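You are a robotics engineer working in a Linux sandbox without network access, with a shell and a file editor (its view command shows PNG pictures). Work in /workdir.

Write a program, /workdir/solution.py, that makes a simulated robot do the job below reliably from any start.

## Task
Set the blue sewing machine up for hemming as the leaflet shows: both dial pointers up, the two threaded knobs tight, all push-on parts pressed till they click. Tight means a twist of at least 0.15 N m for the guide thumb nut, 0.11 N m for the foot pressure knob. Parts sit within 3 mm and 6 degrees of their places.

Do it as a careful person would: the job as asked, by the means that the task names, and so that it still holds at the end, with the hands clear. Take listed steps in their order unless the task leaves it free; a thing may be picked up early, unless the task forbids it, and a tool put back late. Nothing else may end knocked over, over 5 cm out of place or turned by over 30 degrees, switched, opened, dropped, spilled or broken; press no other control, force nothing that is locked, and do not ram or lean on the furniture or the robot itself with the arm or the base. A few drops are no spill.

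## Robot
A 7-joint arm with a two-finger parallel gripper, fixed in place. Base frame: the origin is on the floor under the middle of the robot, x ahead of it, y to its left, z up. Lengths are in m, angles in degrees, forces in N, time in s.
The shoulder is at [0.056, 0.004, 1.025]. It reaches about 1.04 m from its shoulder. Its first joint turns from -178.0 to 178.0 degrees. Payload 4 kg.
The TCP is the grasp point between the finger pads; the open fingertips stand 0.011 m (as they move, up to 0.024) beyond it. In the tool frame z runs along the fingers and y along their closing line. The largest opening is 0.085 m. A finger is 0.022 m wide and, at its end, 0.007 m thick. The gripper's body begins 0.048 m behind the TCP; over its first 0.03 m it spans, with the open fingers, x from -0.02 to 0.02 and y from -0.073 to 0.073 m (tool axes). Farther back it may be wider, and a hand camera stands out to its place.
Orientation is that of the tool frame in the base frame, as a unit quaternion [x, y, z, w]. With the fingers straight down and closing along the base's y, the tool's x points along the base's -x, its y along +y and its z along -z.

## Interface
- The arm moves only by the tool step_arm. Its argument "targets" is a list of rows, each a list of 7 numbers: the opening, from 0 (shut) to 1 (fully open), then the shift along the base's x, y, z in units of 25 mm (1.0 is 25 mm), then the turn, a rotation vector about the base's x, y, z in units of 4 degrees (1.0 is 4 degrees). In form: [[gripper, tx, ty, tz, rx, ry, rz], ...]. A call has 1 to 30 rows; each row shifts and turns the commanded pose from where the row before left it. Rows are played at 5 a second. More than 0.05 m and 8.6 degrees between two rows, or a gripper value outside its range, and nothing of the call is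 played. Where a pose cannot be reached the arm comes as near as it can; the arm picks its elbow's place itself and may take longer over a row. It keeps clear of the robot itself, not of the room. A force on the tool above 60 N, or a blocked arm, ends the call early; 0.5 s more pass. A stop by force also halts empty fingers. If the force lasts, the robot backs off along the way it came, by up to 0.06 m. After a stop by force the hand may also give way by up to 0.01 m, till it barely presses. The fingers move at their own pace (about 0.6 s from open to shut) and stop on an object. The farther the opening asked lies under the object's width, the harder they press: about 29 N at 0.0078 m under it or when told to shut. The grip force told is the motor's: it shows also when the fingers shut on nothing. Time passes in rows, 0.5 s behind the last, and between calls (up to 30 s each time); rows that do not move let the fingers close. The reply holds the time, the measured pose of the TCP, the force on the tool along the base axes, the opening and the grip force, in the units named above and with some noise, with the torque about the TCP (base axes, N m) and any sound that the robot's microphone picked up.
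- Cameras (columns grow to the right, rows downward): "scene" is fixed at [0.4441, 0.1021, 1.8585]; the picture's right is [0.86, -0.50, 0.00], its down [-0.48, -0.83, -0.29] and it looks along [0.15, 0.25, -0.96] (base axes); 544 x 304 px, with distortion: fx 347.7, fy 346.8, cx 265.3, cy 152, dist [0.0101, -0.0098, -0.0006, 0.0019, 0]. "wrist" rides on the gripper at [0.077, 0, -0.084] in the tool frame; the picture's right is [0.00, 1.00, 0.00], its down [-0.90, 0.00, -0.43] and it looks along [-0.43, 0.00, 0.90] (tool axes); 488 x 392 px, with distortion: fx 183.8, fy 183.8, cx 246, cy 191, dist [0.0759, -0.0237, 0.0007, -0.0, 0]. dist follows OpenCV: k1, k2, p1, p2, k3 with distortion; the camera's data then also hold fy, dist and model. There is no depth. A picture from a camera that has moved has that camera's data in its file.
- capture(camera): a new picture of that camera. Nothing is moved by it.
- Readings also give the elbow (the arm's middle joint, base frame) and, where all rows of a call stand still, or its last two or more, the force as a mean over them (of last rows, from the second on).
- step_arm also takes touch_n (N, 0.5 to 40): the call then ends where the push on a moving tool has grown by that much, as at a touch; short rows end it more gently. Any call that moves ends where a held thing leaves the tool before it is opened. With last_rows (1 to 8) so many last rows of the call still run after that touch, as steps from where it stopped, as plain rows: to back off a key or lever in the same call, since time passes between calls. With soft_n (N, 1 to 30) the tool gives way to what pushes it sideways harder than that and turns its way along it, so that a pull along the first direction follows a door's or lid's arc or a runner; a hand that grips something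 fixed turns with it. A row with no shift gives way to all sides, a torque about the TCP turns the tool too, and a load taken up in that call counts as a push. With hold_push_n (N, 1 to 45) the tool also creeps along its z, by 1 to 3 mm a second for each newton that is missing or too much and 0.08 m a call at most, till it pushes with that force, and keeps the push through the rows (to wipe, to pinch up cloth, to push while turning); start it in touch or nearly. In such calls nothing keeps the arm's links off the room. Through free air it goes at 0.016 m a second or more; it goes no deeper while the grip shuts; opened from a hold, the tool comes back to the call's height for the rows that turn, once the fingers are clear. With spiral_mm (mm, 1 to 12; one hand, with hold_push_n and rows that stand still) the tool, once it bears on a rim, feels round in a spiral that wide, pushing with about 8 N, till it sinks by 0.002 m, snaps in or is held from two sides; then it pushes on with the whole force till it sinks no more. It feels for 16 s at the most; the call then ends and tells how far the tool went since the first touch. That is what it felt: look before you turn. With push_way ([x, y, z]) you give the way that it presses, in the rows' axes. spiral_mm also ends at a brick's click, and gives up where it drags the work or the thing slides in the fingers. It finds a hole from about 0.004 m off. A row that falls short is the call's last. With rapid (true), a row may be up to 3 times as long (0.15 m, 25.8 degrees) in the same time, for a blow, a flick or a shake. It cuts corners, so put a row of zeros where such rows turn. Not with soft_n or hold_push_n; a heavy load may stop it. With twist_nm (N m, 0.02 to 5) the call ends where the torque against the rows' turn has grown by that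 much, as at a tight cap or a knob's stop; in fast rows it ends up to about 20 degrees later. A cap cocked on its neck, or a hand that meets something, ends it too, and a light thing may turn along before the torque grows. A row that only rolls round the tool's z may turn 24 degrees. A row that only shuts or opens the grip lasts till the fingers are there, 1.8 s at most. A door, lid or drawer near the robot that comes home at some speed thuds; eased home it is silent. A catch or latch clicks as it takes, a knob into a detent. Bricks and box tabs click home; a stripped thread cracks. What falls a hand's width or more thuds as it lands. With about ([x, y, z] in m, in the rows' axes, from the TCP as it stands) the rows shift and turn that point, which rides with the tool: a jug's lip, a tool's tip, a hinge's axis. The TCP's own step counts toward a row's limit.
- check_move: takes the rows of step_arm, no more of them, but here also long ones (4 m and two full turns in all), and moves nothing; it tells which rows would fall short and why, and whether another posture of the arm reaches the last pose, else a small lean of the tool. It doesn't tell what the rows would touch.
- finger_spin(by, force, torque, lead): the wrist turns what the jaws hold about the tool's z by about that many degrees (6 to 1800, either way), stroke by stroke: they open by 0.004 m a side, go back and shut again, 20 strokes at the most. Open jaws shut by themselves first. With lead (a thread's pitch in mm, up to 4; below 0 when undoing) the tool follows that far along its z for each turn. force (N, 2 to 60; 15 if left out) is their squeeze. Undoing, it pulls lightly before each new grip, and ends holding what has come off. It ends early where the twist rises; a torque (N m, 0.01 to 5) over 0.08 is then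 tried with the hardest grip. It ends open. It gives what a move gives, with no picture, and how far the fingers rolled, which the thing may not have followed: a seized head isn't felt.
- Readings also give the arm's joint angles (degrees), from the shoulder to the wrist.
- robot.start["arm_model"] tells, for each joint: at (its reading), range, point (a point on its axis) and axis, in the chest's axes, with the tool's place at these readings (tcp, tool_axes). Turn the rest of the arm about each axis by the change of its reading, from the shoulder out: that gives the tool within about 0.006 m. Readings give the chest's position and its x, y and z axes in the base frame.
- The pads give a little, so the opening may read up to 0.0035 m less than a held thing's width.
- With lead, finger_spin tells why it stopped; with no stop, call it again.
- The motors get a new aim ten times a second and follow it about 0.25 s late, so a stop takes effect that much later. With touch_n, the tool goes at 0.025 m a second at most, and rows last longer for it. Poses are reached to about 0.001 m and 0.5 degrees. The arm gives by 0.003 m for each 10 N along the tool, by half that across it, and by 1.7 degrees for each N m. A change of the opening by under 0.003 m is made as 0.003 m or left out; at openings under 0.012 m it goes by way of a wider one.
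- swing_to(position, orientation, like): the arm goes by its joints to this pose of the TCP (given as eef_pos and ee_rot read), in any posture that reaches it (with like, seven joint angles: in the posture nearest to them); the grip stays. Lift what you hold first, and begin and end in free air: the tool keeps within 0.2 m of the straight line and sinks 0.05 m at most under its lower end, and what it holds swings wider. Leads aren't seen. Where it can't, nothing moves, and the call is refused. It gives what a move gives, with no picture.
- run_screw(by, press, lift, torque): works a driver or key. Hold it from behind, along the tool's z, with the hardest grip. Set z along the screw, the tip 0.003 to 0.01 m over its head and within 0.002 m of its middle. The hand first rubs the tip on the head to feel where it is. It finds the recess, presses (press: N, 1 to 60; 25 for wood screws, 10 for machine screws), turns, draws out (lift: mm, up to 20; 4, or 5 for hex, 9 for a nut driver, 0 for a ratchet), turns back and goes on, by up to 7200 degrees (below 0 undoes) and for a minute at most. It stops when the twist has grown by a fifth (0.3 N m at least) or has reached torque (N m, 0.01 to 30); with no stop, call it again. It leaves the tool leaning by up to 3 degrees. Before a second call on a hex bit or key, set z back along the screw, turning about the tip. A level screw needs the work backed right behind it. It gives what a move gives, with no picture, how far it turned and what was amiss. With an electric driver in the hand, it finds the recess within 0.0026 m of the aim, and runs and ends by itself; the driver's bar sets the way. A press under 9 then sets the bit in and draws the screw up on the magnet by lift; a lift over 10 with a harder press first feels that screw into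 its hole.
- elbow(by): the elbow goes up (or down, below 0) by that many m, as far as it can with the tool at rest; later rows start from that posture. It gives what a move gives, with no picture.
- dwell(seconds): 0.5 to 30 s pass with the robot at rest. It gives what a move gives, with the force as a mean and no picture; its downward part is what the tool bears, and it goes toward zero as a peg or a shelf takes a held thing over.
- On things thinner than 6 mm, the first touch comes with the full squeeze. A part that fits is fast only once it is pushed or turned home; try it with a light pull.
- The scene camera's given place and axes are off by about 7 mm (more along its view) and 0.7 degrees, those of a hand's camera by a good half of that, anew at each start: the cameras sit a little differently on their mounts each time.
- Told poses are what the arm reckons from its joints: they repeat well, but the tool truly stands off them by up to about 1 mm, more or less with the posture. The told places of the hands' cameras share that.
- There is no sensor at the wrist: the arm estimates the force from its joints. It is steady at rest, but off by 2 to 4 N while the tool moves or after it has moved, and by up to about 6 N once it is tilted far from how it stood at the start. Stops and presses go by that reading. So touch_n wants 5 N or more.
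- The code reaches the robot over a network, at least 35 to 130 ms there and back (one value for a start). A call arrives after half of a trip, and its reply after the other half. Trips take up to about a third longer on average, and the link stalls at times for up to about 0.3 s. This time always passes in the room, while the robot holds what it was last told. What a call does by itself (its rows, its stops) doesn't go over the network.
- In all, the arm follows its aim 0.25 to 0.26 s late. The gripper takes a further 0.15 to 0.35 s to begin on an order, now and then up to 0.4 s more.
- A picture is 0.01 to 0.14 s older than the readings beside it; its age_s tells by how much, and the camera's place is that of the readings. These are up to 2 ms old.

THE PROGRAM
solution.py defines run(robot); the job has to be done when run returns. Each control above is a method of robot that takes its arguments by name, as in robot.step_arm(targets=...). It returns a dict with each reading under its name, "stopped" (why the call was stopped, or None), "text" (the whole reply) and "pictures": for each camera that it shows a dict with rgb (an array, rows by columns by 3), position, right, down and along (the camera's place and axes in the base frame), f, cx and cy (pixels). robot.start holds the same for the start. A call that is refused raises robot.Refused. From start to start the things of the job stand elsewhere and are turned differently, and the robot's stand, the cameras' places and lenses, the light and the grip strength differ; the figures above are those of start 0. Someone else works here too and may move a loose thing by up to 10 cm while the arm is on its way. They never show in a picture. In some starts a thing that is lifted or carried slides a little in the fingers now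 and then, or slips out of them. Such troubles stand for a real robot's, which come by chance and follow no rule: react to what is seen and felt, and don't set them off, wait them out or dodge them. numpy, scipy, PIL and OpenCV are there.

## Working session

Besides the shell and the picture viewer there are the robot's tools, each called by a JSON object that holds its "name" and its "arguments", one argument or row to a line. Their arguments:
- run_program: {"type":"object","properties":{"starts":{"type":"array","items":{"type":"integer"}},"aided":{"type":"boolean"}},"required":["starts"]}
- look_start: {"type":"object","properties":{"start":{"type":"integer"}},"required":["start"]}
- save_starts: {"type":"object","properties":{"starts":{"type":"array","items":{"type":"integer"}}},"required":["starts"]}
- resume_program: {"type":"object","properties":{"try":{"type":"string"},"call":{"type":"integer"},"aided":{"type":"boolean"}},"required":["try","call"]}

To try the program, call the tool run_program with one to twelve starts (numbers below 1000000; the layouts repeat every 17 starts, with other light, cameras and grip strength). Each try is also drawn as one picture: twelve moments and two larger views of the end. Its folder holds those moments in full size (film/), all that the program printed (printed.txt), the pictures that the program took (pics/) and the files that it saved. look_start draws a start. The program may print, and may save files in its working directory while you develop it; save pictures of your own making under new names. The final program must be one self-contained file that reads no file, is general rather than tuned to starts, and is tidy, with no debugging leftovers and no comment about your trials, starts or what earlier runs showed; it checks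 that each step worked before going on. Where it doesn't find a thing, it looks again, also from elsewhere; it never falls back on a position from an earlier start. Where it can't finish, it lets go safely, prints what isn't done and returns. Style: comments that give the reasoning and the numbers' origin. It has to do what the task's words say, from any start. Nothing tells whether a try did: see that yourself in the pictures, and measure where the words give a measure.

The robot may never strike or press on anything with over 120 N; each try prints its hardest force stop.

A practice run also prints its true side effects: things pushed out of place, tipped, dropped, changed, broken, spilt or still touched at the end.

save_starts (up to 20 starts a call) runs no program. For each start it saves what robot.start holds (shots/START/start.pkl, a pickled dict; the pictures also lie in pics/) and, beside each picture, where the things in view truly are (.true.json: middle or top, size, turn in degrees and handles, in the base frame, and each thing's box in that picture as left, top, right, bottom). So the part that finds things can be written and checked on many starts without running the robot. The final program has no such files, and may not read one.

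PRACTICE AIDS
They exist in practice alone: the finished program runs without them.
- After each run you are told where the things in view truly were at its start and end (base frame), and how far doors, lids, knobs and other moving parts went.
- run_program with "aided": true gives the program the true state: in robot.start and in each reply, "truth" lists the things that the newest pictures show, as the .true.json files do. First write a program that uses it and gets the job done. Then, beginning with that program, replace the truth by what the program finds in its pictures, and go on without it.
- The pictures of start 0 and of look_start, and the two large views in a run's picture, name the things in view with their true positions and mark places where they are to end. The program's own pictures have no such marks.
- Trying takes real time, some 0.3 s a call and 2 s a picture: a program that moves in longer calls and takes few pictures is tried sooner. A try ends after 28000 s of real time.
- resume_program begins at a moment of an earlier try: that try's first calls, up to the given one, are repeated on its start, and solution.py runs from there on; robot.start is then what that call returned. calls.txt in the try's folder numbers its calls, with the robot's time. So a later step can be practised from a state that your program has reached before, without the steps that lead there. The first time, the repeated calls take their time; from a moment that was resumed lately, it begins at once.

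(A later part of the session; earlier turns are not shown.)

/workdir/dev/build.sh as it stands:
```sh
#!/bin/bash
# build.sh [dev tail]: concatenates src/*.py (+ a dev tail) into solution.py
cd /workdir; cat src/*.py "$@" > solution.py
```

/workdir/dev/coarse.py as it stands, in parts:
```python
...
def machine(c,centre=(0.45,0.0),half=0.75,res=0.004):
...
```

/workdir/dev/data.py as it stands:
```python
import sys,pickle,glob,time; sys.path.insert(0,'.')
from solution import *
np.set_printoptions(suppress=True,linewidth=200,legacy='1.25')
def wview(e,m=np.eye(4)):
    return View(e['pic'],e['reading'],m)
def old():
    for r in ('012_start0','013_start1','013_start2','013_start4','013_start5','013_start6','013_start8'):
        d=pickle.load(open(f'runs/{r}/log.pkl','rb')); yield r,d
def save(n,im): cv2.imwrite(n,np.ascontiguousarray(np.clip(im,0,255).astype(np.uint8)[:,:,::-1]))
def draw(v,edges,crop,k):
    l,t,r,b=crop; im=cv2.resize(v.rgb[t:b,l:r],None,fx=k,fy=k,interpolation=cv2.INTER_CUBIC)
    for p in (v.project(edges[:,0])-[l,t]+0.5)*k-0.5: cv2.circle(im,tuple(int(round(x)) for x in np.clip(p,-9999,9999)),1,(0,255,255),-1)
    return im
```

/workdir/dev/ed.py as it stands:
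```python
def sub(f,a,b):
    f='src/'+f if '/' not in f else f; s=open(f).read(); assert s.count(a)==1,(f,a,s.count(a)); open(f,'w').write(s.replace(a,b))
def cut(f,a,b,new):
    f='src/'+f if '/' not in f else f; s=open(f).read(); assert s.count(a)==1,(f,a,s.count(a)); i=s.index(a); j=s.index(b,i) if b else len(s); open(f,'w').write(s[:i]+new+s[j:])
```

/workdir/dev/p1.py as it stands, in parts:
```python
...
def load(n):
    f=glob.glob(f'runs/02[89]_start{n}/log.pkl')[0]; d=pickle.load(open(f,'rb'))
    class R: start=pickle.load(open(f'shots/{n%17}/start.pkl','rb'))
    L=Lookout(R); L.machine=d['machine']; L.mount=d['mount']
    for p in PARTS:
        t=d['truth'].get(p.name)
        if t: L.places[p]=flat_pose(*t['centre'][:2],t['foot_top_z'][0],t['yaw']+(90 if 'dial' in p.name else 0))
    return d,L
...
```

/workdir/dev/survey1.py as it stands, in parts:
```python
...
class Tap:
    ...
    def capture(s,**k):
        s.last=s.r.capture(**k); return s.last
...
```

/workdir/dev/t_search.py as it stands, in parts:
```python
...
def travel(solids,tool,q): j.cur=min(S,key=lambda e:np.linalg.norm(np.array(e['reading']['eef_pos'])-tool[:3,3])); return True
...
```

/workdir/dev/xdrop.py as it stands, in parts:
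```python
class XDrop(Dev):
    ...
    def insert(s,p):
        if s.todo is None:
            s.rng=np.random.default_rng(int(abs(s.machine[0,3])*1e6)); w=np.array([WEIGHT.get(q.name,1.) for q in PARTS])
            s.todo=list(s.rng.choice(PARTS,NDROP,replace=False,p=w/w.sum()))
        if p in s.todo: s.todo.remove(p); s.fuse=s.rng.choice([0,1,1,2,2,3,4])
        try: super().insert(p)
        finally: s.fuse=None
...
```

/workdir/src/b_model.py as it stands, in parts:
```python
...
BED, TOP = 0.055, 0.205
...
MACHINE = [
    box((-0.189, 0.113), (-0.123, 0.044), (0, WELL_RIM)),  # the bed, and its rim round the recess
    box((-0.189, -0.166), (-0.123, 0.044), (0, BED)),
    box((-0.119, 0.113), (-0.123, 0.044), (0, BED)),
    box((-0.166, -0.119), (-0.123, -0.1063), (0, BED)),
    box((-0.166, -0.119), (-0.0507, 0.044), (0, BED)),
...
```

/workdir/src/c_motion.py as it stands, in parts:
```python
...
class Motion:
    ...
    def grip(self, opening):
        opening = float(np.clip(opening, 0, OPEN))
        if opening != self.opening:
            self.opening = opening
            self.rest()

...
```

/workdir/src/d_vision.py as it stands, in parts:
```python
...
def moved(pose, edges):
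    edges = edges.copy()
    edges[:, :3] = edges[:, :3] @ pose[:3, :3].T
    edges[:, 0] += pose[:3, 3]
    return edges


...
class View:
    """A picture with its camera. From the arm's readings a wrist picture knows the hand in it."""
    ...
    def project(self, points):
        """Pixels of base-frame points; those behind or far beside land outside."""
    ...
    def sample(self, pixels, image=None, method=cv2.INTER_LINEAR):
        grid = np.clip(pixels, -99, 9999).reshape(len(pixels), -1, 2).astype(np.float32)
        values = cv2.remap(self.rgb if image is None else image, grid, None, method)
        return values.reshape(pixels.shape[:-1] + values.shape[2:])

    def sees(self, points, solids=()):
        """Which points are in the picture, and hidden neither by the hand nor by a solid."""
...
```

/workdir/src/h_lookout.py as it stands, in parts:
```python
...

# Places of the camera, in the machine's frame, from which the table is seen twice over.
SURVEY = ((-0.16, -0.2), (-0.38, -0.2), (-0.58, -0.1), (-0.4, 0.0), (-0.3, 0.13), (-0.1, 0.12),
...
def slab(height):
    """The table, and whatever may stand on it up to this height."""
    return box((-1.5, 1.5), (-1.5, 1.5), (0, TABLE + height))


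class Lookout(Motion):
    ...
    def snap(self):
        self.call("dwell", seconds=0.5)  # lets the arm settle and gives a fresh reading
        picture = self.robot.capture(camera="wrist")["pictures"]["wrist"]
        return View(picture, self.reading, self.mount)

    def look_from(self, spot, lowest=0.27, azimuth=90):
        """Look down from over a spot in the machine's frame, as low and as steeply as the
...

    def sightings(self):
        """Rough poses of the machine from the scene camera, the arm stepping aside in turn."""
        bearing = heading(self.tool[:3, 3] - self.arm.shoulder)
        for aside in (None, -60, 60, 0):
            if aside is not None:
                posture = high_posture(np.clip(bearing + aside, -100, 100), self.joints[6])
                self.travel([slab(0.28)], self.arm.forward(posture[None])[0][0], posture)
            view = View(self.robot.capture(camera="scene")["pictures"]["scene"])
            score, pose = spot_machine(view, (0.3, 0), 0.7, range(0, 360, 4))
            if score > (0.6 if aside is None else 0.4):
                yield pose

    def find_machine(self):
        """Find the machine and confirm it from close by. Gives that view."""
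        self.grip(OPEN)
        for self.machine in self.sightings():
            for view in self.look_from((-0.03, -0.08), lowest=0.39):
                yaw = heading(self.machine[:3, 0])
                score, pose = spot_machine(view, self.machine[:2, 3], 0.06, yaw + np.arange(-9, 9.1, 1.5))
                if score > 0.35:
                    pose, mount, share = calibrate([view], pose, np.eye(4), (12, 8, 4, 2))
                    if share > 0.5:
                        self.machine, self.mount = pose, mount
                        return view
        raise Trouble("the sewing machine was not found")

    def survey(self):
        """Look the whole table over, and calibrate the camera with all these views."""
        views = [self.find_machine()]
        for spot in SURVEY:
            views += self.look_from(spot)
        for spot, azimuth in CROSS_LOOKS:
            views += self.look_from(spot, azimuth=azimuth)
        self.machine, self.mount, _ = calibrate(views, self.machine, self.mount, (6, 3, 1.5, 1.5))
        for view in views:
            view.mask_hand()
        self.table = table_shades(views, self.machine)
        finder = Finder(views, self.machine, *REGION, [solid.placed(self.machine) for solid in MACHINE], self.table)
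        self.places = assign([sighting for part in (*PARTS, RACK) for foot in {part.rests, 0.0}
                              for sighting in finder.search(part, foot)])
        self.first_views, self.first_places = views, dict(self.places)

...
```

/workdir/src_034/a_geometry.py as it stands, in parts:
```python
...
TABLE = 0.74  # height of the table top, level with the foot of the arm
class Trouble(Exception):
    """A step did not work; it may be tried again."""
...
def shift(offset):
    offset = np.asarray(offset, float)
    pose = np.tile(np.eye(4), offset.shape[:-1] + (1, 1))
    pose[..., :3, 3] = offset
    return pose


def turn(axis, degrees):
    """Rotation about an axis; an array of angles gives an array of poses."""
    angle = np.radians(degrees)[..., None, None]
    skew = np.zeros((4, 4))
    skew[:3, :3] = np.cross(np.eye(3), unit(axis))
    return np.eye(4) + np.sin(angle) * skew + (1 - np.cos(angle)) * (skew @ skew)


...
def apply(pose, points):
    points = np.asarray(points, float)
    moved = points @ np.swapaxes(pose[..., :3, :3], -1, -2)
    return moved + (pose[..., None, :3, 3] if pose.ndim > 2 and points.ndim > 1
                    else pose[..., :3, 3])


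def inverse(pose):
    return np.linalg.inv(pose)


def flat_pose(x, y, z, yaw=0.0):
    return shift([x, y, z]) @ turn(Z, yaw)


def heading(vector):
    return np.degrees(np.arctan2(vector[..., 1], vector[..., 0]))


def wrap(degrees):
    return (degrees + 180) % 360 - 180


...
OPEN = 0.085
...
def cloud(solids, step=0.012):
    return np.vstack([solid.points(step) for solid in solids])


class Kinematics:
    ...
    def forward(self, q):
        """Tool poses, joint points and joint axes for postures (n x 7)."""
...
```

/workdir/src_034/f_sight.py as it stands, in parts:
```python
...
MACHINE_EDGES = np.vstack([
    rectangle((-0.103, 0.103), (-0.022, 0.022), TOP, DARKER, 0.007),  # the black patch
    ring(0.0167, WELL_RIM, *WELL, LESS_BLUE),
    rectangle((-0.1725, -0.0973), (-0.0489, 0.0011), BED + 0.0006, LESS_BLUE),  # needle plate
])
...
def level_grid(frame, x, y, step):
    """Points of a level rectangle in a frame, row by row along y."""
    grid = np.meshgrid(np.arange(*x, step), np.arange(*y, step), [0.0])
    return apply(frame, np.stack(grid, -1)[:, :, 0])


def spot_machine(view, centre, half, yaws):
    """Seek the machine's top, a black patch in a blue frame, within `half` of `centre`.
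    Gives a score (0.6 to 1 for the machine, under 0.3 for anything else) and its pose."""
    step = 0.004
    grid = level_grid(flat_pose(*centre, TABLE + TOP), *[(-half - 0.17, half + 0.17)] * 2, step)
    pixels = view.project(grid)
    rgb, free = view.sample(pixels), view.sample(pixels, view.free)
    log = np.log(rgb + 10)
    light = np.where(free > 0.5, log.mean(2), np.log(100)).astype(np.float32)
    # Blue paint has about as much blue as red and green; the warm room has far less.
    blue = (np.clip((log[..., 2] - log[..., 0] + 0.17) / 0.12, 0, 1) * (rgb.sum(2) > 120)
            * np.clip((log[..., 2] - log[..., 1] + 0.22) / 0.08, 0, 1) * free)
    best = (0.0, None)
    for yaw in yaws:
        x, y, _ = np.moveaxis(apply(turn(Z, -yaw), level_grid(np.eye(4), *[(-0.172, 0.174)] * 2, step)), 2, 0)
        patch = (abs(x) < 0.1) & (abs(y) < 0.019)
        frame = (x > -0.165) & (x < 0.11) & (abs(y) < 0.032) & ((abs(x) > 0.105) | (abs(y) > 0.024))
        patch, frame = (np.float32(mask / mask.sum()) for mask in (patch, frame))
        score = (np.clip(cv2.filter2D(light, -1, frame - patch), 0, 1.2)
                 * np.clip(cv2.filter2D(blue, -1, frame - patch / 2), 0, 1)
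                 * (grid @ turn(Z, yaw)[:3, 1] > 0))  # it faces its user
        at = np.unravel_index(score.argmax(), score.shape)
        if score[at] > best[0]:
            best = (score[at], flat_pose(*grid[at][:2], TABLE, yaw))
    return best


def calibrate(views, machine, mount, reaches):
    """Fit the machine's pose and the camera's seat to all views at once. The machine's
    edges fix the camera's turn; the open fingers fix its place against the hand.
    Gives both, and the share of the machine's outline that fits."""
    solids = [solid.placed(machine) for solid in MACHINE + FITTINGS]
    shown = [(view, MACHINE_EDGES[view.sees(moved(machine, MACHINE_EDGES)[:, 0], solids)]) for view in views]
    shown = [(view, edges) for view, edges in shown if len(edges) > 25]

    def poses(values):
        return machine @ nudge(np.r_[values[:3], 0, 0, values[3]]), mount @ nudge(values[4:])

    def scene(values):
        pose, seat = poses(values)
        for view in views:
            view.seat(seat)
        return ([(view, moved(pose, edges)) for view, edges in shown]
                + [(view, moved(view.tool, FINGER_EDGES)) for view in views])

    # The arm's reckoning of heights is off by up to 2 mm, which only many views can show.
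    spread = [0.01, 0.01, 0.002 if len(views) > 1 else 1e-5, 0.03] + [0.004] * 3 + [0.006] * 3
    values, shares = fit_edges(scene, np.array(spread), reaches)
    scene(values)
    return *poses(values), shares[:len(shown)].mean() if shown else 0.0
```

View /workdir/v/a.png

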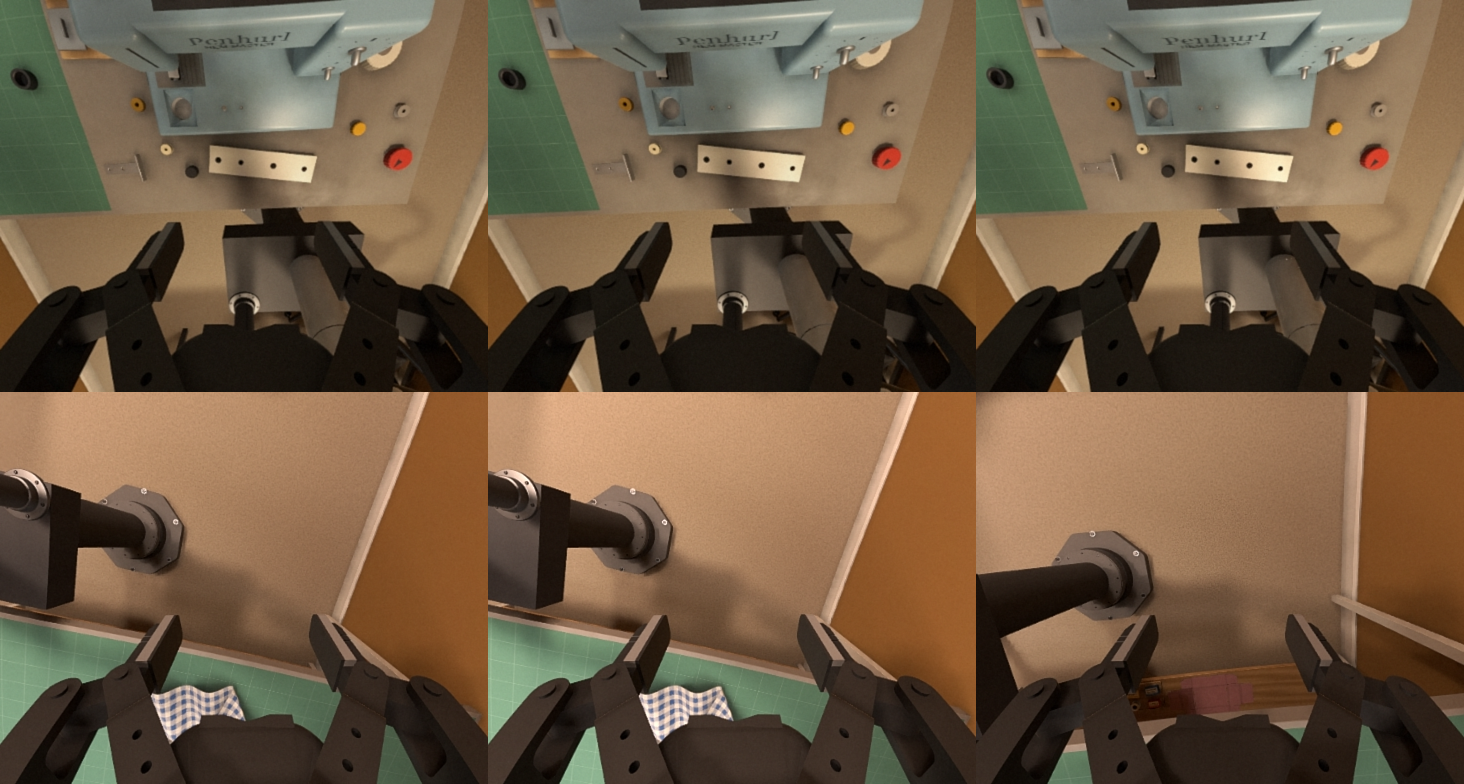

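```bash
cd /workdir; cat > dev/m12.py <<'E'
from lg import *
MM={}
for f in sorted(glob.glob('runs/03[1245]_start*/log.pkl')):
    n=int(f.split('start')[1][:-8]); d=pickle.load(open(f,'rb'))
    if d.get('table') is None: continue
    M=d['machine']; MM[n%17]=M
    v=View(d['log'][0]['pic'],d['log'][0]['reading'],d['mount'])
    def col(P):
        P=apply(M,np.array(P)); P=P[v.sees(P)]; l=np.log(np.median(v.sample(v.project(P)),0)+10); return f"{l[2]-l[0]:5.2f} {l[2]-l[1]:5.2f} {l.mean():4.1f}"
    fr=[(x,y,TOP) for x in np.arange(-.1,.1,.01) for y in (-.028,.028)]
    l=np.log(v.rgb[v.free>0]+10); m=np.median(l[:,2]-l[:,0]),np.median(l[:,2]-l[:,1])
    S=d['start']['chest position']
    print(n,'frame',col(fr),'patch',col([(x,.015,TOP) for x in np.arange(-.1,.1,.01)]),'bed',col([(x,-.11,BED) for x in np.arange(-.1,.1,.01)]),'table',d['table'].round(2),'med',np.round(m,2),np.round(S,2),apply(inverse(M),[0.056,0,1]).round(2)[:2],round(heading(M[:3,3]-[.056,0,0])))
pickle.dump(MM,open('dev/machines.pkl','wb')); print(len(MM))
E
python3 dev/m12.py
```

```text
17 frame  0.04 -0.02  5.3 patch -0.18 -0.06  4.3 bed  0.01 -0.01  5.5 table [0.16 0.04 5.07] med [-0.24 -0.16] [ 0.   -0.    1.02] [-0.2  -0.59] 26
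22 frame -0.00 -0.05  5.0 patch -0.26 -0.13  4.0 bed -0.09 -0.08  5.1 table [0.19 0.09 4.67] med [-0.33 -0.22] [ 0.   -0.    1.02] [ 0.07 -0.5 ] -37
26 frame -0.01 -0.05  5.1 patch -0.24 -0.12  4.1 bed -0.11 -0.09  5.2 table [0.19 0.08 4.76] med [-0.31 -0.21] [-0.   -0.    1.02] [ 0.16 -0.53] 17
27 frame -0.08 -0.07  5.0 patch -0.33 -0.16  4.0 bed -0.15 -0.11  5.2 table [0.23 0.08 4.67] med [-0.38 -0.22] [ 0.   -0.    1.02] [ 0.1  -0.65] 54
30 frame -0.02 -0.05  5.2 patch -0.23 -0.11  4.3 bed -0.08 -0.07  5.4 table [0.18 0.08 4.96] med [-0.28 -0.2 ] [0.   0.   1.02] [-0.25 -0.55] 20
18 frame -0.01 -0.03  5.1 patch -0.23 -0.09  4.1 bed -0.09 -0.07  5.2 table [0.2  0.06 4.85] med [-0.3 -0.2] [0.   0.   1.02] [-0.34 -0.53] 58
19 frame  0.01 -0.04  5.1 patch -0.26 -0.12  4.0 bed -0.04 -0.06  5.3 table [0.17 0.09 4.8 ] med [-0.3  -0.21] [-0.    0.    1.02] [-0.08 -0.55] -54
20 frame -0.01 -0.04  5.2 patch -0.26 -0.11  4.3 bed -0.08 -0.06  5.4 table [0.2  0.07 4.91] med [-0.3  -0.21] [ 0.   -0.    1.02] [-0.2  -0.59] 26
21 frame -0.02 -0.06  5.0 patch -0.24 -0.11  4.0 bed -0.07 -0.07  5.2 table [0.18 0.09 4.76] med [-0.3  -0.21] [-0.    0.    1.02] [-0.34 -0.53] -33
23 frame  0.00 -0.03  5.0 patch -0.21 -0.08  4.0 bed -0.05 -0.05  5.0 table [0.18 0.07 4.67] med [-0.3  -0.19] [-0.    0.    1.02] [ 0.21 -0.48] 23
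24 frame  0.03 -0.02  5.0 patch -0.22 -0.08  3.9 bed -0.05 -0.05  5.2 table [0.19 0.05 4.79] med [-0.28 -0.18] [ 0.   -0.    1.02] [-0.1  -0.55] 34
25 frame  0.03 -0.00  5.3 patch -0.20 -0.09  4.5 bed -0.01 -0.03  5.3 table [0.18 0.04 4.79] med [-0.37 -0.18] [-0.    0.    1.02] [ 0.15 -0.54] -74
28 frame  0.01 -0.03  5.1 patch -0.21 -0.09  4.1 bed -0.06 -0.06  5.2 table [0.18 0.07 4.75] med [-0.29 -0.19] [-0.    0.    1.02] [-0.2 -0.6] 26
29 frame -0.08 -0.06  5.0 patch -0.32 -0.13  4.1 bed -0.15 -0.09  5.0 table [0.26 0.05 4.63] med [-0.41 -0.22] [0.   0.   1.02] [ 0.11 -0.48] 13
31 frame -0.02 -0.06  5.3 patch -0.27 -0.13  4.2 bed -0.10 -0.09  5.5 table [0.18 0.09 5.  ] med [-0.3 -0.2] [-0.    0.    1.02] [-0.34 -0.43] -39Traceback (most recent call last):
  File "/workdir/dev/m12.py", line 13, in <module>
    print(n,'frame',col(fr),'patch',col([(x,.015,TOP) for x in np.arange(-.1,.1,.01)]),'bed',col([(x,-.11,BED) for x in np.arange(-.1,.1,.01)]),'table',d['table'].round(2),'med',np.round(m,2),np.round(S,2),apply(inverse(M),[0.056,0,1]).round(2)[:2],round(heading(M[:3,3]-[.056,0,0])))
                                    ~~~^^^^^^^^^^^^^^^^^^^^^^^^^^^^^^^^^^^^^^^^^^^^^^^
  File "/workdir/dev/m12.py", line 9, in col
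    P=apply(M,np.array(P)); P=P[v.sees(P)]; l=np.log(np.median(v.sample(v.project(P)),0)+10); return f"{l[2]-l[0]:5.2f} {l[2]-l[1]:5.2f} {l.mean():4.1f}"
                                                               ~~~~~~~~^^^^^^^^^^^^^^
  File "/workdir/solution.py", line 697, in sample
    grid = np.clip(pixels, -99, 9999).reshape(len(pixels), -1, 2).astype(np.float32)
           ~~~~~~~~~~~~~~~~~~~~~~~~~~~~~~~~~~^^^^^^^^^^^^^^^^^^^^
ValueError: cannot reshape array of size 0 into shape (0,newaxis,2)
```

{"name": "save_starts", "arguments": {
  "starts": [217,218,219,220,221,222,223,224,225,226,227,228,229,230,231,232,233,234,235,236]
}}

```text
shots/217: start.pkl, pics/000_scene.true.json, pics/000_wrist.true.json
shots/218: start.pkl, pics/000_scene.true.json, pics/000_wrist.true.json
shots/219: start.pkl, pics/000_scene.true.json, pics/000_wrist.true.json
shots/220: start.pkl, pics/000_scene.true.json, pics/000_wrist.true.json
shots/221: start.pkl, pics/000_scene.true.json, pics/000_wrist.true.json
shots/222: start.pkl, pics/000_scene.true.json, pics/000_wrist.true.json
shots/223: start.pkl, pics/000_scene.true.json, pics/000_wrist.true.json
shots/224: start.pkl, pics/000_scene.true.json, pics/000_wrist.true.json
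shots/225: start.pkl, pics/000_scene.true.json, pics/000_wrist.true.json
shots/226: start.pkl, pics/000_scene.true.json, pics/000_wrist.true.json
shots/227: start.pkl, pics/000_scene.true.json, pics/000_wrist.true.json
shots/228: start.pkl, pics/000_scene.true.json, pics/000_wrist.true.json
shots/229: start.pkl, pics/000_scene.true.json, pics/000_wrist.true.json
shots/230: start.pkl, pics/000_scene.true.json, pics/000_wrist.true.json
shots/231: start.pkl, pics/000_scene.true.json, pics/000_wrist.true.json
shots/232: start.pkl, pics/000_scene.true.json, pics/000_wrist.true.json
shots/233: start.pkl, pics/000_scene.true.json, pics/000_wrist.true.json
shots/234: start.pkl, pics/000_scene.true.json, pics/000_wrist.true.json
shots/235: start.pkl, pics/000_scene.true.json, pics/000_wrist.true.json
shots/236: start.pkl, pics/000_scene.true.json, pics/000_wrist.true.json
```

{"name": "save_starts", "arguments": {
  "starts": [237,238,239,240,241,242,243,244,245,246,247,248,249,250,251,252,253,254,255,256]
}}

```text
shots/237: start.pkl, pics/000_scene.true.json, pics/000_wrist.true.json
shots/238: start.pkl, pics/000_scene.true.json, pics/000_wrist.true.json
shots/239: start.pkl, pics/000_scene.true.json, pics/000_wrist.true.json
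shots/240: start.pkl, pics/000_scene.true.json, pics/000_wrist.true.json
shots/241: start.pkl, pics/000_scene.true.json, pics/000_wrist.true.json
shots/242: start.pkl, pics/000_scene.true.json, pics/000_wrist.true.json
shots/243: start.pkl, pics/000_scene.true.json, pics/000_wrist.true.json
shots/244: start.pkl, pics/000_scene.true.json, pics/000_wrist.true.json
shots/245: start.pkl, pics/000_scene.true.json, pics/000_wrist.true.json
shots/246: start.pkl, pics/000_scene.true.json, pics/000_wrist.true.json
shots/247: start.pkl, pics/000_scene.true.json, pics/000_wrist.true.json
shots/248: start.pkl, pics/000_scene.true.json, pics/000_wrist.true.json
shots/249: start.pkl, pics/000_scene.true.json, pics/000_wrist.true.json
shots/250: start.pkl, pics/000_scene.true.json, pics/000_wrist.true.json
shots/251: start.pkl, pics/000_scene.true.json, pics/000_wrist.true.json
shots/252: start.pkl, pics/000_scene.true.json, pics/000_wrist.true.json
shots/253: start.pkl, pics/000_scene.true.json, pics/000_wrist.true.json
shots/254: start.pkl, pics/000_scene.true.json, pics/000_wrist.true.json
shots/255: start.pkl, pics/000_scene.true.json, pics/000_wrist.true.json
shots/256: start.pkl, pics/000_scene.true.json, pics/000_wrist.true.json
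```

```bash
cd /workdir; cat > dev/m12.py <<'E'
from lg import *
MM={}
for f in sorted(glob.glob('runs/03[1245]_start*/log.pkl')):
    n=int(f.split('start')[1][:-8]); d=pickle.load(open(f,'rb'))
    if d.get('table') is not None: MM[n%17]=d['machine']
pickle.dump(MM,open('dev/machines.pkl','wb')); print(len(MM))
for k,M in sorted(MM.items()): print(k,apply(inverse(M),[0.056,0,1]).round(2)[:2],round(heading(M[:3,3]-[.056,0,0])),np.linalg.norm(M[:2,3]-[.056,0]).round(2),end=' | ')
print()
E
python3 dev/m12.py; cat > dev/m13.py <<'E'
from lg import *
import os
MM=pickle.load(open('dev/machines.pkl','rb')); R=[]
for n in sorted(map(int,os.listdir('shots'))):
    s=pickle.load(open(f'shots/{n}/start.pkl','rb')); M=MM[n%17]; v=View(s['pictures']['scene'])
    P=apply(M,np.vstack([cloud(MACHINE[6:7]+MACHINE[9:]+MACHINE[2:3],.02)])); l=np.log(v.sample(v.project(P))+10); l=l[l.mean(1)>np.median(l.mean(1))]
    a=np.log(v.rgb.reshape(-1,3)+10); a=a[a.mean(1)>4]
    w=np.log(s['pictures']['wrist']['rgb'][:200].reshape(-1,3)+10.)
    R.append([n,np.percentile(l[:,2]-l[:,0],70),np.percentile(l[:,2]-l[:,1],70),np.median(l.mean(1)),np.median(a[:,2]-a[:,0]),np.median(a[:,2]-a[:,1]),wrap(heading(np.array(s['eef_pos'])-[.056,0,0])-heading(M[:3,3]-[.056,0,0]))])
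R=np.array(R); print(np.percentile(R,[0,5,25,50,75,95,100],axis=0).round(2)); print(R[np.argsort(R[:,1])[:6]].round(2))
E
python3 dev/m13.py
```

```text
17
0 [-0.2 -0.6] 26 0.63 | 1 [-0.34 -0.54] 58 0.63 | 2 [-0.08 -0.55] -54 0.55 | 3 [-0.2 -0.6] 26 0.63 | 4 [-0.34 -0.53] -33 0.63 | 5 [ 0.07 -0.5 ] -37 0.5 | 6 [ 0.21 -0.48] 23 0.52 | 7 [-0.1  -0.55] 34 0.55 | 8 [ 0.15 -0.54] -74 0.56 | 9 [ 0.16 -0.53] 17 0.55 | 10 [ 0.1  -0.65] 54 0.65 | 11 [-0.2 -0.6] 26 0.63 | 12 [ 0.11 -0.48] 13 0.49 | 13 [-0.25 -0.55] 20 0.6 | 14 [-0.34 -0.43] -39 0.55 | 15 [ 0.01 -0.48] 1 0.48 | 16 [-0.2  -0.55] 25 0.58 | 
[[  0.    -0.22  -0.14   4.82  -0.72  -0.39 -56.12]
 [  3.8   -0.12  -0.1    4.92  -0.62  -0.32 -48.78]
 [ 53.    -0.04  -0.06   5.04  -0.49  -0.29 -25.79]
 [218.    -0.02  -0.04   5.11  -0.46  -0.27   3.25]
 [237.     0.01  -0.03   5.2   -0.41  -0.25  16.41]
 [252.2    0.06  -0.01   5.28  -0.36  -0.23  45.6 ]
 [256.     0.15   0.04   5.49  -0.33  -0.19  50.61]]
[[210.    -0.22  -0.12   5.22  -0.54  -0.28   6.23]
 [  2.    -0.22  -0.12   5.14  -0.36  -0.25  16.3 ]
 [223.    -0.19  -0.14   4.96  -0.69  -0.39 -32.28]
 [232.    -0.18  -0.11   5.21  -0.62  -0.32   8.79]
 [256.    -0.1   -0.07   5.29  -0.62  -0.32 -10.75]
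 [ 13.    -0.1   -0.09   5.49  -0.48  -0.29   2.01]]
```

```bash
cd /workdir; cp -r src src_035; cat > /tmp/e.py <<'E'
import sys; sys.path.insert(0,'dev')
from ed import *
cut('src/f_sight.py','def spot_machine(','def calibrate(','''def blueness(rgb):
    """About 0.4 more for the machine's paint than for grey, and less for the room and the green mat."""
    return np.log(rgb + 10) @ np.float32([-1, -2, 3])


def bluest_place(view):
    """The middle of the bluest bright patch, of about the machine's size, that the arm can reach."""
    grid = level_grid(shift((TABLE + TOP / 2) * Z), (-0.3, 0.9), (-0.9, 0.9), 0.01)
    pixels = view.project(grid)
    rgb, reach = view.sample(pixels), np.linalg.norm(grid[..., :2], axis=2)
    counts = (view.sample(pixels, view.free) > 0.5) & (rgb.sum(2) > 250) & (reach > 0.35) & (reach < 0.85)
    blue = np.where(counts, np.maximum(blueness(rgb) - np.percentile(blueness(rgb[counts]), 90), 0), 0)
    return grid.reshape(-1, 3)[cv2.GaussianBlur(blue, (0, 0), 6).argmax()]


def spot_machine(view):
    """Seek the machine's top, a black patch in a blue frame, under the camera.
    Gives a score (about 1 for the machine, under 0.3 for anything else) and its pose."""
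    step = 0.004
    grid = level_grid(flat_pose(*view.eye[:2], TABLE + TOP), *[(-0.5, 0.5)] * 2, step)
    pixels = view.project(grid)
    rgb, free = view.sample(pixels), view.sample(pixels, view.free) > 0.5
    light, blue = (np.where(free, layer, np.median(layer[free]))
                   for layer in (np.log(rgb + 10).mean(2), blueness(rgb)))
    best = (-1.0, None)
    for yaw in np.arange(0, 360, 3.0):
        x, y, _ = np.moveaxis(apply(turn(Z, -yaw), level_grid(np.eye(4), *[(-0.172, 0.174)] * 2, step)), 2, 0)
        patch = (abs(x) < 0.1) & (abs(y) < 0.019)
        frame = (x > -0.165) & (x < 0.11) & (abs(y) < 0.032) & ((abs(x) > 0.105) | (abs(y) > 0.024))
        kernel = np.float32(frame / frame.sum() - patch / patch.sum())
        score = (np.maximum(cv2.filter2D(light, -1, kernel), 0) * np.clip(cv2.filter2D(blue, -1, kernel) / 0.25, 0, 1)
                 * (grid @ turn(Z, yaw)[:3, 1] > 0))  # it faces its user
        at = np.unravel_index(score.argmax(), score.shape)
        if score[at] > best[0]:
            best = (score[at], flat_pose(*grid[at][:2], TABLE, yaw))
    return best


''')
cut('src/h_lookout.py','    def sightings(self):','    def survey(self):','''    def find_machine(self):
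        """Look down from high up, first where the scene camera sees the most blue and then to either
        side of that. Confirm the machine from close by, and give that view."""
        scene = View(self.robot.capture(camera="scene")["pictures"]["scene"])
        bearing = heading(bluest_place(scene) - self.arm.shoulder)
        self.grip(OPEN)
        for aside in (0, -35, 35, -70, 70, -105, 105, -140, 140):
            posture = np.array([bearing + aside, *OVERLOOK])
            if abs(posture[0]) > 115 or not self.travel([slab(0.28)], self.arm.forward(posture[None])[0][0], posture):
                continue
            far = self.snap()
            score, pose = spot_machine(far)
            if score > 0.35:
                self.machine, mount, share = calibrate([far], pose, np.eye(4), (6, 4, 2))
                for view in self.look_from((-0.03, -0.04), lowest=0.39) if share > 0.3 else ():
                    pose, mount, share = calibrate([far, view], self.machine, mount, (8, 4, 2))
                    if share > 0.5:
                        self.machine, self.mount = pose, mount
                        return view
        raise Trouble("the sewing machine was not found")

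''')
sub('src/h_lookout.py','''# Places of the camera, in the machine's frame, from which the table''','''# The joints but the first, for a look at all that is 0.4 to 0.8 m from the shoulder.
OVERLOOK = (5, 0, 75, 0, 80, 0)
# Places of the camera, in the machine's frame, from which the table''')
E
cat dev/ed.py; python3 /tmp/e.py; dev/build.sh; cat > dev/m14.py <<'E'
from lg import *
import os
MM=pickle.load(open('dev/machines.pkl','rb')); R=[]
for n in sorted(map(int,os.listdir('shots'))):
    s=pickle.load(open(f'shots/{n}/start.pkl','rb')); M=MM[n%17]; v=View(s['pictures']['scene'])
    p=bluest_place(v); e=wrap(heading(p-[.056,0,0])-heading(M[:3,3]-[.056,0,0]))
    w=View(s['pictures']['wrist'],s); t=time.time(); sc,P=spot_machine(w); E=inverse(M)@P
    vis=w.sees(moved(M,MACHINE_EDGES[:68])[:,0]).mean()
    print(n,f'{e:.0f} v{vis:.1f} s{sc:.2f}',(E[:2,3]*1e3).round(),round(heading(E[:3,0])),end=' | ')
print(time.time()-t)
E
export OMP_NUM_THREADS=1 OPENBLAS_NUM_THREADS=1; python3 dev/m14.py
```

```text
def sub(f,a,b):
    f='src/'+f if '/' not in f else f; s=open(f).read(); assert s.count(a)==1,(f,a,s.count(a)); open(f,'w').write(s.replace(a,b))
def cut(f,a,b,new):
    f='src/'+f if '/' not in f else f; s=open(f).read(); assert s.count(a)==1,(f,a,s.count(a)); i=s.index(a); j=s.index(b,i) if b else len(s); open(f,'w').write(s[:i]+new+s[j:])
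0 2 v0.3 s0.42 [-11.  62.] 69 | 1 3 v0.3 s0.98 [-177.  140.] 0 | 2 -6 v1.0 s1.12 [-7. -5.] 0 | 3 6 v0.4 s0.79 [-89.  64.] -18 | 4 2 v0.5 s0.97 [-174.  126.] 0 | 5 5 v1.0 s0.81 [ 3. -5.] 0 | 6 11 v0.9 s1.02 [-1. -5.] 0 | 7 10 v0.9 s0.80 [31. 67.] -6 | 8 11 v1.0 s0.96 [-3.  5.] 0 | 9 7 v0.8 s0.93 [-1. -2.] 0 | 10 5 v0.1 s0.73 [ 161. -355.] -48 | 11 3 v0.4 s0.47 [ 324. -226.] 0 | 12 -2 v0.9 s0.91 [-108.  113.] 0 | 13 80 v1.0 s1.04 [-7.  1.] 0 | 14 -2 v1.0 s1.07 [-7. -2.] 0 | 15 9 v0.5 s0.83 [ 43. 131.] 0 | 16 0 v0.0 s0.39 [-392. -273.] 0 | 46 11 v0.9 s0.96 [-0. -5.] 0 | 48 -3 v1.0 s1.01 [  3. -14.] 0 | 53 -13 v0.6 s0.61 [ 131. -345.] -54 | 200 4 v0.4 s0.75 [ 170. -646.] -42 | 201 95 v0.0 s0.53 [ -98. -464.] -90 | 202 -10 v0.8 s1.12 [-113.  145.] 0 | 203 4 v0.6 s1.00 [-162.  128.] 0 | 204 4 v0.6 s0.59 [14. 65.] -78 | 205 -1 v0.2 s0.77 [-199.  136.] 0 | 206 -2 v0.9 s0.87 [-0. -1.] 3 | 207 3 v1.0 s0.96 [-4. -4.] 0 | 208 -1 v0.2 s0.37 [-377.  117.] 0 | 209 11 v1.0 s0.93 [-0.  3.] 0 | 210 16 v0.8 s0.86 [-39. 120.] 0 | 211 10 v0.6 s1.05 [-125.  138.] 0 | 212 -1 v0.4 s0.72 [ 70. 148.] 0 | 213 8 v1.0 s0.87 [-89. 123.] 0 | 214 7 v0.0 s0.61 [-161. -558.] 108 | 215 7 v0.3 s0.48 [-7. -6.] 0 | 216 -7 v1.0 s0.91 [-56. 139.] 0 | 217 9 v0.3 s0.66 [-95. 122.] 69 | 218 -1 v1.0 s0.93 [-0. -8.] 0 | 219 7 v0.2 s0.47 [ 219. -277.] -63 | 220 12 v0.9 s1.03 [-2. -2.] 0 | 221 0 v0.6 s0.62 [-182.   86.] -33 | 222 2 v0.0 s0.70 [-328.  125.] 0 | 223 2 v0.9 s0.83 [-8.  1.] 0 | 224 12 v0.4 s0.73 [  92. -632.] -18 | 225 5 v1.0 s1.01 [5. 4.] 0 | 226 -7 v0.9 s0.67 [68. 77.] 72 | 227 8 v0.4 s0.87 [ 5. -2.] 3 | 228 9 v0.4 s0.73 [66. 74.] -105 | 229 5 v0.5 s0.69 [ 1. -6.] 0 | 230 10 v1.0 s1.02 [-70. 134.] 0 | 231 2 v0.4 s0.77 [-182.  108.] 0 | 232 72 v0.9 s0.68 [-231.  124.] -12 | 233 14 v0.5 s0.89 [-160.  131.]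 0 | 234 75 v0.6 s0.66 [-189.   80.] -33 | 235 -2 v0.0 s0.53 [ 472. -200.] -141 | 236 7 v0.4 s0.93 [-201.  104.] 0 | 237 5 v0.8 s0.76 [-239.  113.] -3 | 238 2 v0.5 s0.82 [-161.  108.] -6 | 239 -1 v0.2 s0.85 [-154.  129.] 0 | 240 8 v0.9 s0.75 [ 3. -2.] 0 | 241 5 v1.0 s1.00 [ 3. -3.] 0 | 242 1 v0.8 s0.94 [ -1. -13.] 0 | 243 -3 v1.0 s0.68 [ 240. -339.] -45 | 244 9 v0.9 s0.91 [ 3. -1.] 0 | 245 6 v0.6 s1.01 [-13. -19.] 0 | 246 -8 v0.6 s0.86 [ 62. 151.] 0 | 247 -3 v0.5 s0.59 [82. 92.] 0 | 248 6 v0.0 s0.83 [-103. -652.] 18 | 249 8 v0.8 s0.93 [6. 1.] 0 | 250 10 v0.6 s0.60 [1. 0.] 0 | 251 78 v0.6 s0.79 [0. 1.] 0 | 252 2 v0.8 s0.89 [-143.  110.] 0 | 253 3 v0.9 s0.75 [ 2. -4.] 0 | 254 -2 v0.9 s1.00 [-6. -5.] 0 | 255 6 v0.2 s0.44 [  22. -474.] -81 | 256 2 v0.9 s1.07 [ 3. -1.] 0 | 1.9639055728912354
```

```bash
cd /workdir; cat > /tmp/e.py <<'E'
import sys; sys.path.insert(0,'dev')
from ed import *
cut('src/f_sight.py','    light, blue = (np.where(free','        at = np.unravel','''    layers = np.dstack([np.log(rgb + 10).mean(2), blueness(rgb)])
    layers[~free] = np.median(layers[free], 0)
    best = (-1.0, None)
    for yaw in heading(view.eye) - np.arange(0, 181, 3.0):  # it faces its user
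        x, y, _ = np.moveaxis(apply(turn(Z, -yaw), level_grid(np.eye(4), *[(-0.172, 0.174)] * 2, step)), 2, 0)
        patch = (abs(x) < 0.1) & (abs(y) < 0.019)
        sides = [(abs(x) < 0.1) & (abs(y - across) < 0.004) for across in (-0.028, 0.028)]
        sides.append((x > -0.165) & (x < -0.107) & (abs(y) < 0.03))
        light, blue = np.min([cv2.filter2D(layers, -1, np.float32(side / side.sum() - patch / patch.sum()))
                              for side in sides], 0).transpose(2, 0, 1)
        score = np.maximum(light, 0) * np.clip(blue / 0.2, 0, 1)
''')
E
python3 /tmp/e.py; dev/build.sh; export OMP_NUM_THREADS=1 OPENBLAS_NUM_THREADS=1; python3 dev/m14.py
```

```text
0 2 v0.3 s0.23 [ -3. 127.] -99 | 1 3 v0.3 s0.47 [-205.  144.] 5 | 2 -6 v1.0 s1.03 [-7. -5.] 0 | 3 6 v0.4 s0.23 [-38. 104.] 18 | 4 2 v0.5 s0.22 [270. -74.] -100 | 5 5 v1.0 s0.72 [ 3. -5.] -1 | 6 11 v0.9 s0.87 [-1. -5.] 1 | 7 10 v0.9 s0.34 [57. 70.] -13 | 8 11 v1.0 s0.78 [-3.  5.] 1 | 9 7 v0.8 s0.64 [-5. -2.] 0 | 10 5 v0.1 s0.24 [148. 140.] -108 | 11 3 v0.4 s0.19 [ 420. -243.] -2 | 12 -2 v0.9 s0.74 [  8. -11.] 0 | 13 80 v1.0 s0.92 [-7.  1.] -1 | 14 -2 v1.0 s0.91 [-3. -2.] 0 | 15 9 v0.5 s0.27 [35. -5.] 2 | 16 0 v0.0 s0.28 [-228.   61.] -29 | 46 11 v0.9 s0.48 [ 4. -9.] 1 | 48 -3 v1.0 s0.70 [ -5. -18.] 3 | 53 -13 v0.6 s0.29 [  97. -311.] -43 | 200 4 v0.4 s0.52 [ 153. -629.] -40 | 201 95 v0.0 s0.30 [ 355. -200.] 0 | 202 -10 v0.8 s0.77 [-5.  4.] 2 | 203 4 v0.6 s0.22 [333. -56.] 1 | 204 4 v0.6 s0.27 [ -0. 119.] -78 | 205 -1 v0.2 s0.64 [164. -84.] -90 | 206 -2 v0.9 s0.84 [2. 2.] 3 | 207 3 v1.0 s0.97 [-4. -4.] 0 | 208 -1 v0.2 s0.21 [-357.  105.] 10 | 209 11 v1.0 s0.87 [-0.  3.] 1 | 210 16 v0.8 s0.46 [ 13. 112.] 10 | 211 10 v0.6 s0.21 [-199.   75.] -81 | 212 -1 v0.4 s0.29 [ 314. -484.] 31 | 213 8 v1.0 s0.63 [23.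 -9.] 2 | 214 7 v0.0 s0.19 [-107. -488.] 121 | 215 7 v0.3 s0.23 [-397.  192.] 98 | 216 -7 v1.0 s0.46 [48.  3.] 1 | 217 9 v0.3 s0.21 [ 330. -233.] -50 | 218 -1 v1.0 s0.64 [ -4. -12.] 3 | 219 7 v0.2 s0.21 [699.  -5.] -135 | 220 12 v0.9 s0.94 [-8. -2.] 0 | 221 0 v0.6 s0.44 [-27.  -8.] 2 | 222 2 v0.0 s0.21 [-176. -159.] 4 | 223 2 v0.9 s0.66 [-5.  4.] 1 | 224 12 v0.4 s0.43 [  84. -635.] -18 | 225 5 v1.0 s0.98 [5. 4.] 3 | 226 -7 v0.9 s0.27 [ 155. -243.] -47 | 227 8 v0.4 s0.23 [ -28. -270.] -7 | 228 9 v0.4 s0.20 [ 97. 128.] -116 | 229 5 v0.5 s0.28 [-187.   90.] -33 | 230 10 v1.0 s0.79 [13. -2.] 2 | 231 2 v0.4 s0.32 [100. -11.] -1 | 232 72 v0.9 s0.53 [44. -3.] 1 | 233 14 v0.5 s0.25 [ 304. -218.] 77 | 234 75 v0.6 s0.35 [-223.   97.] -32 | 235 -2 v0.0 s0.30 [ 504. -168.] -126 | 236 7 v0.4 s0.57 [-193.   96.] 3 | 237 5 v0.8 s0.62 [52. -8.] 4 | 238 2 v0.5 s0.28 [316. -94.] 0 | 239 -1 v0.2 s0.40 [-154.  133.] -4 | 240 8 v0.9 s0.27 [-218.  156.] -61 | 241 5 v1.0 s0.90 [14. -3.] 1 | 242 1 v0.8 s0.65 [ -1. -13.] 2 | 243 -3 v1.0 s0.27 [ 246. -272.] -96 | 244 9 v0.9 s0.70 [-1. -5.] 0 | 245 6 v0.6 s0.60 [-41. -19.] 1 | 246 -8 v0.6 s0.20 [ 66. 155.] -3 | 247 -3 v0.5 s0.40 [ 158. -240.] 64 | 248 6 v0.0 s0.23 [ 169. -562.] 5 | 249 8 v0.8 s0.56 [6. 1.] 0 | 250 10 v0.6 s0.18 [ 545. -321.] 67 | 251 78 v0.6 s0.46 [-28.   1.] 2 | 252 2 v0.8 s0.78 [ -3. -10.] 1 | 253 3 v0.9 s0.20 [-142.  104.] -48 | 254 -2 v0.9 s0.88 [-6. -5.] 1 | 255 6 v0.2 s0.20 [ 427. -290.] -56 | 256 2 v0.9 s0.95 [-1. -1.] 2 | 2.3183953762054443
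```

```bash
cd /workdir; cat > dev/xfind.py <<'E'

class XFind(Dev):
    def run(s):
        v=s.find_machine(); print(s.reading['time_s'],s.machine[:2,3].round(4),heading(s.machine[:3,0]).round(2))
        b=heading(s.machine[:3,3]-s.arm.shoulder)
        for a in (-30,-17,17,30):
            q=np.array([b+a,*OVERLOOK]); s.travel([slab(0.28)],s.arm.forward(q[None])[0][0],q); s.snap()
DEV=XFind
E
dev/build.sh dev/tail.py dev/xfind.py
```

```text
(no output)
```

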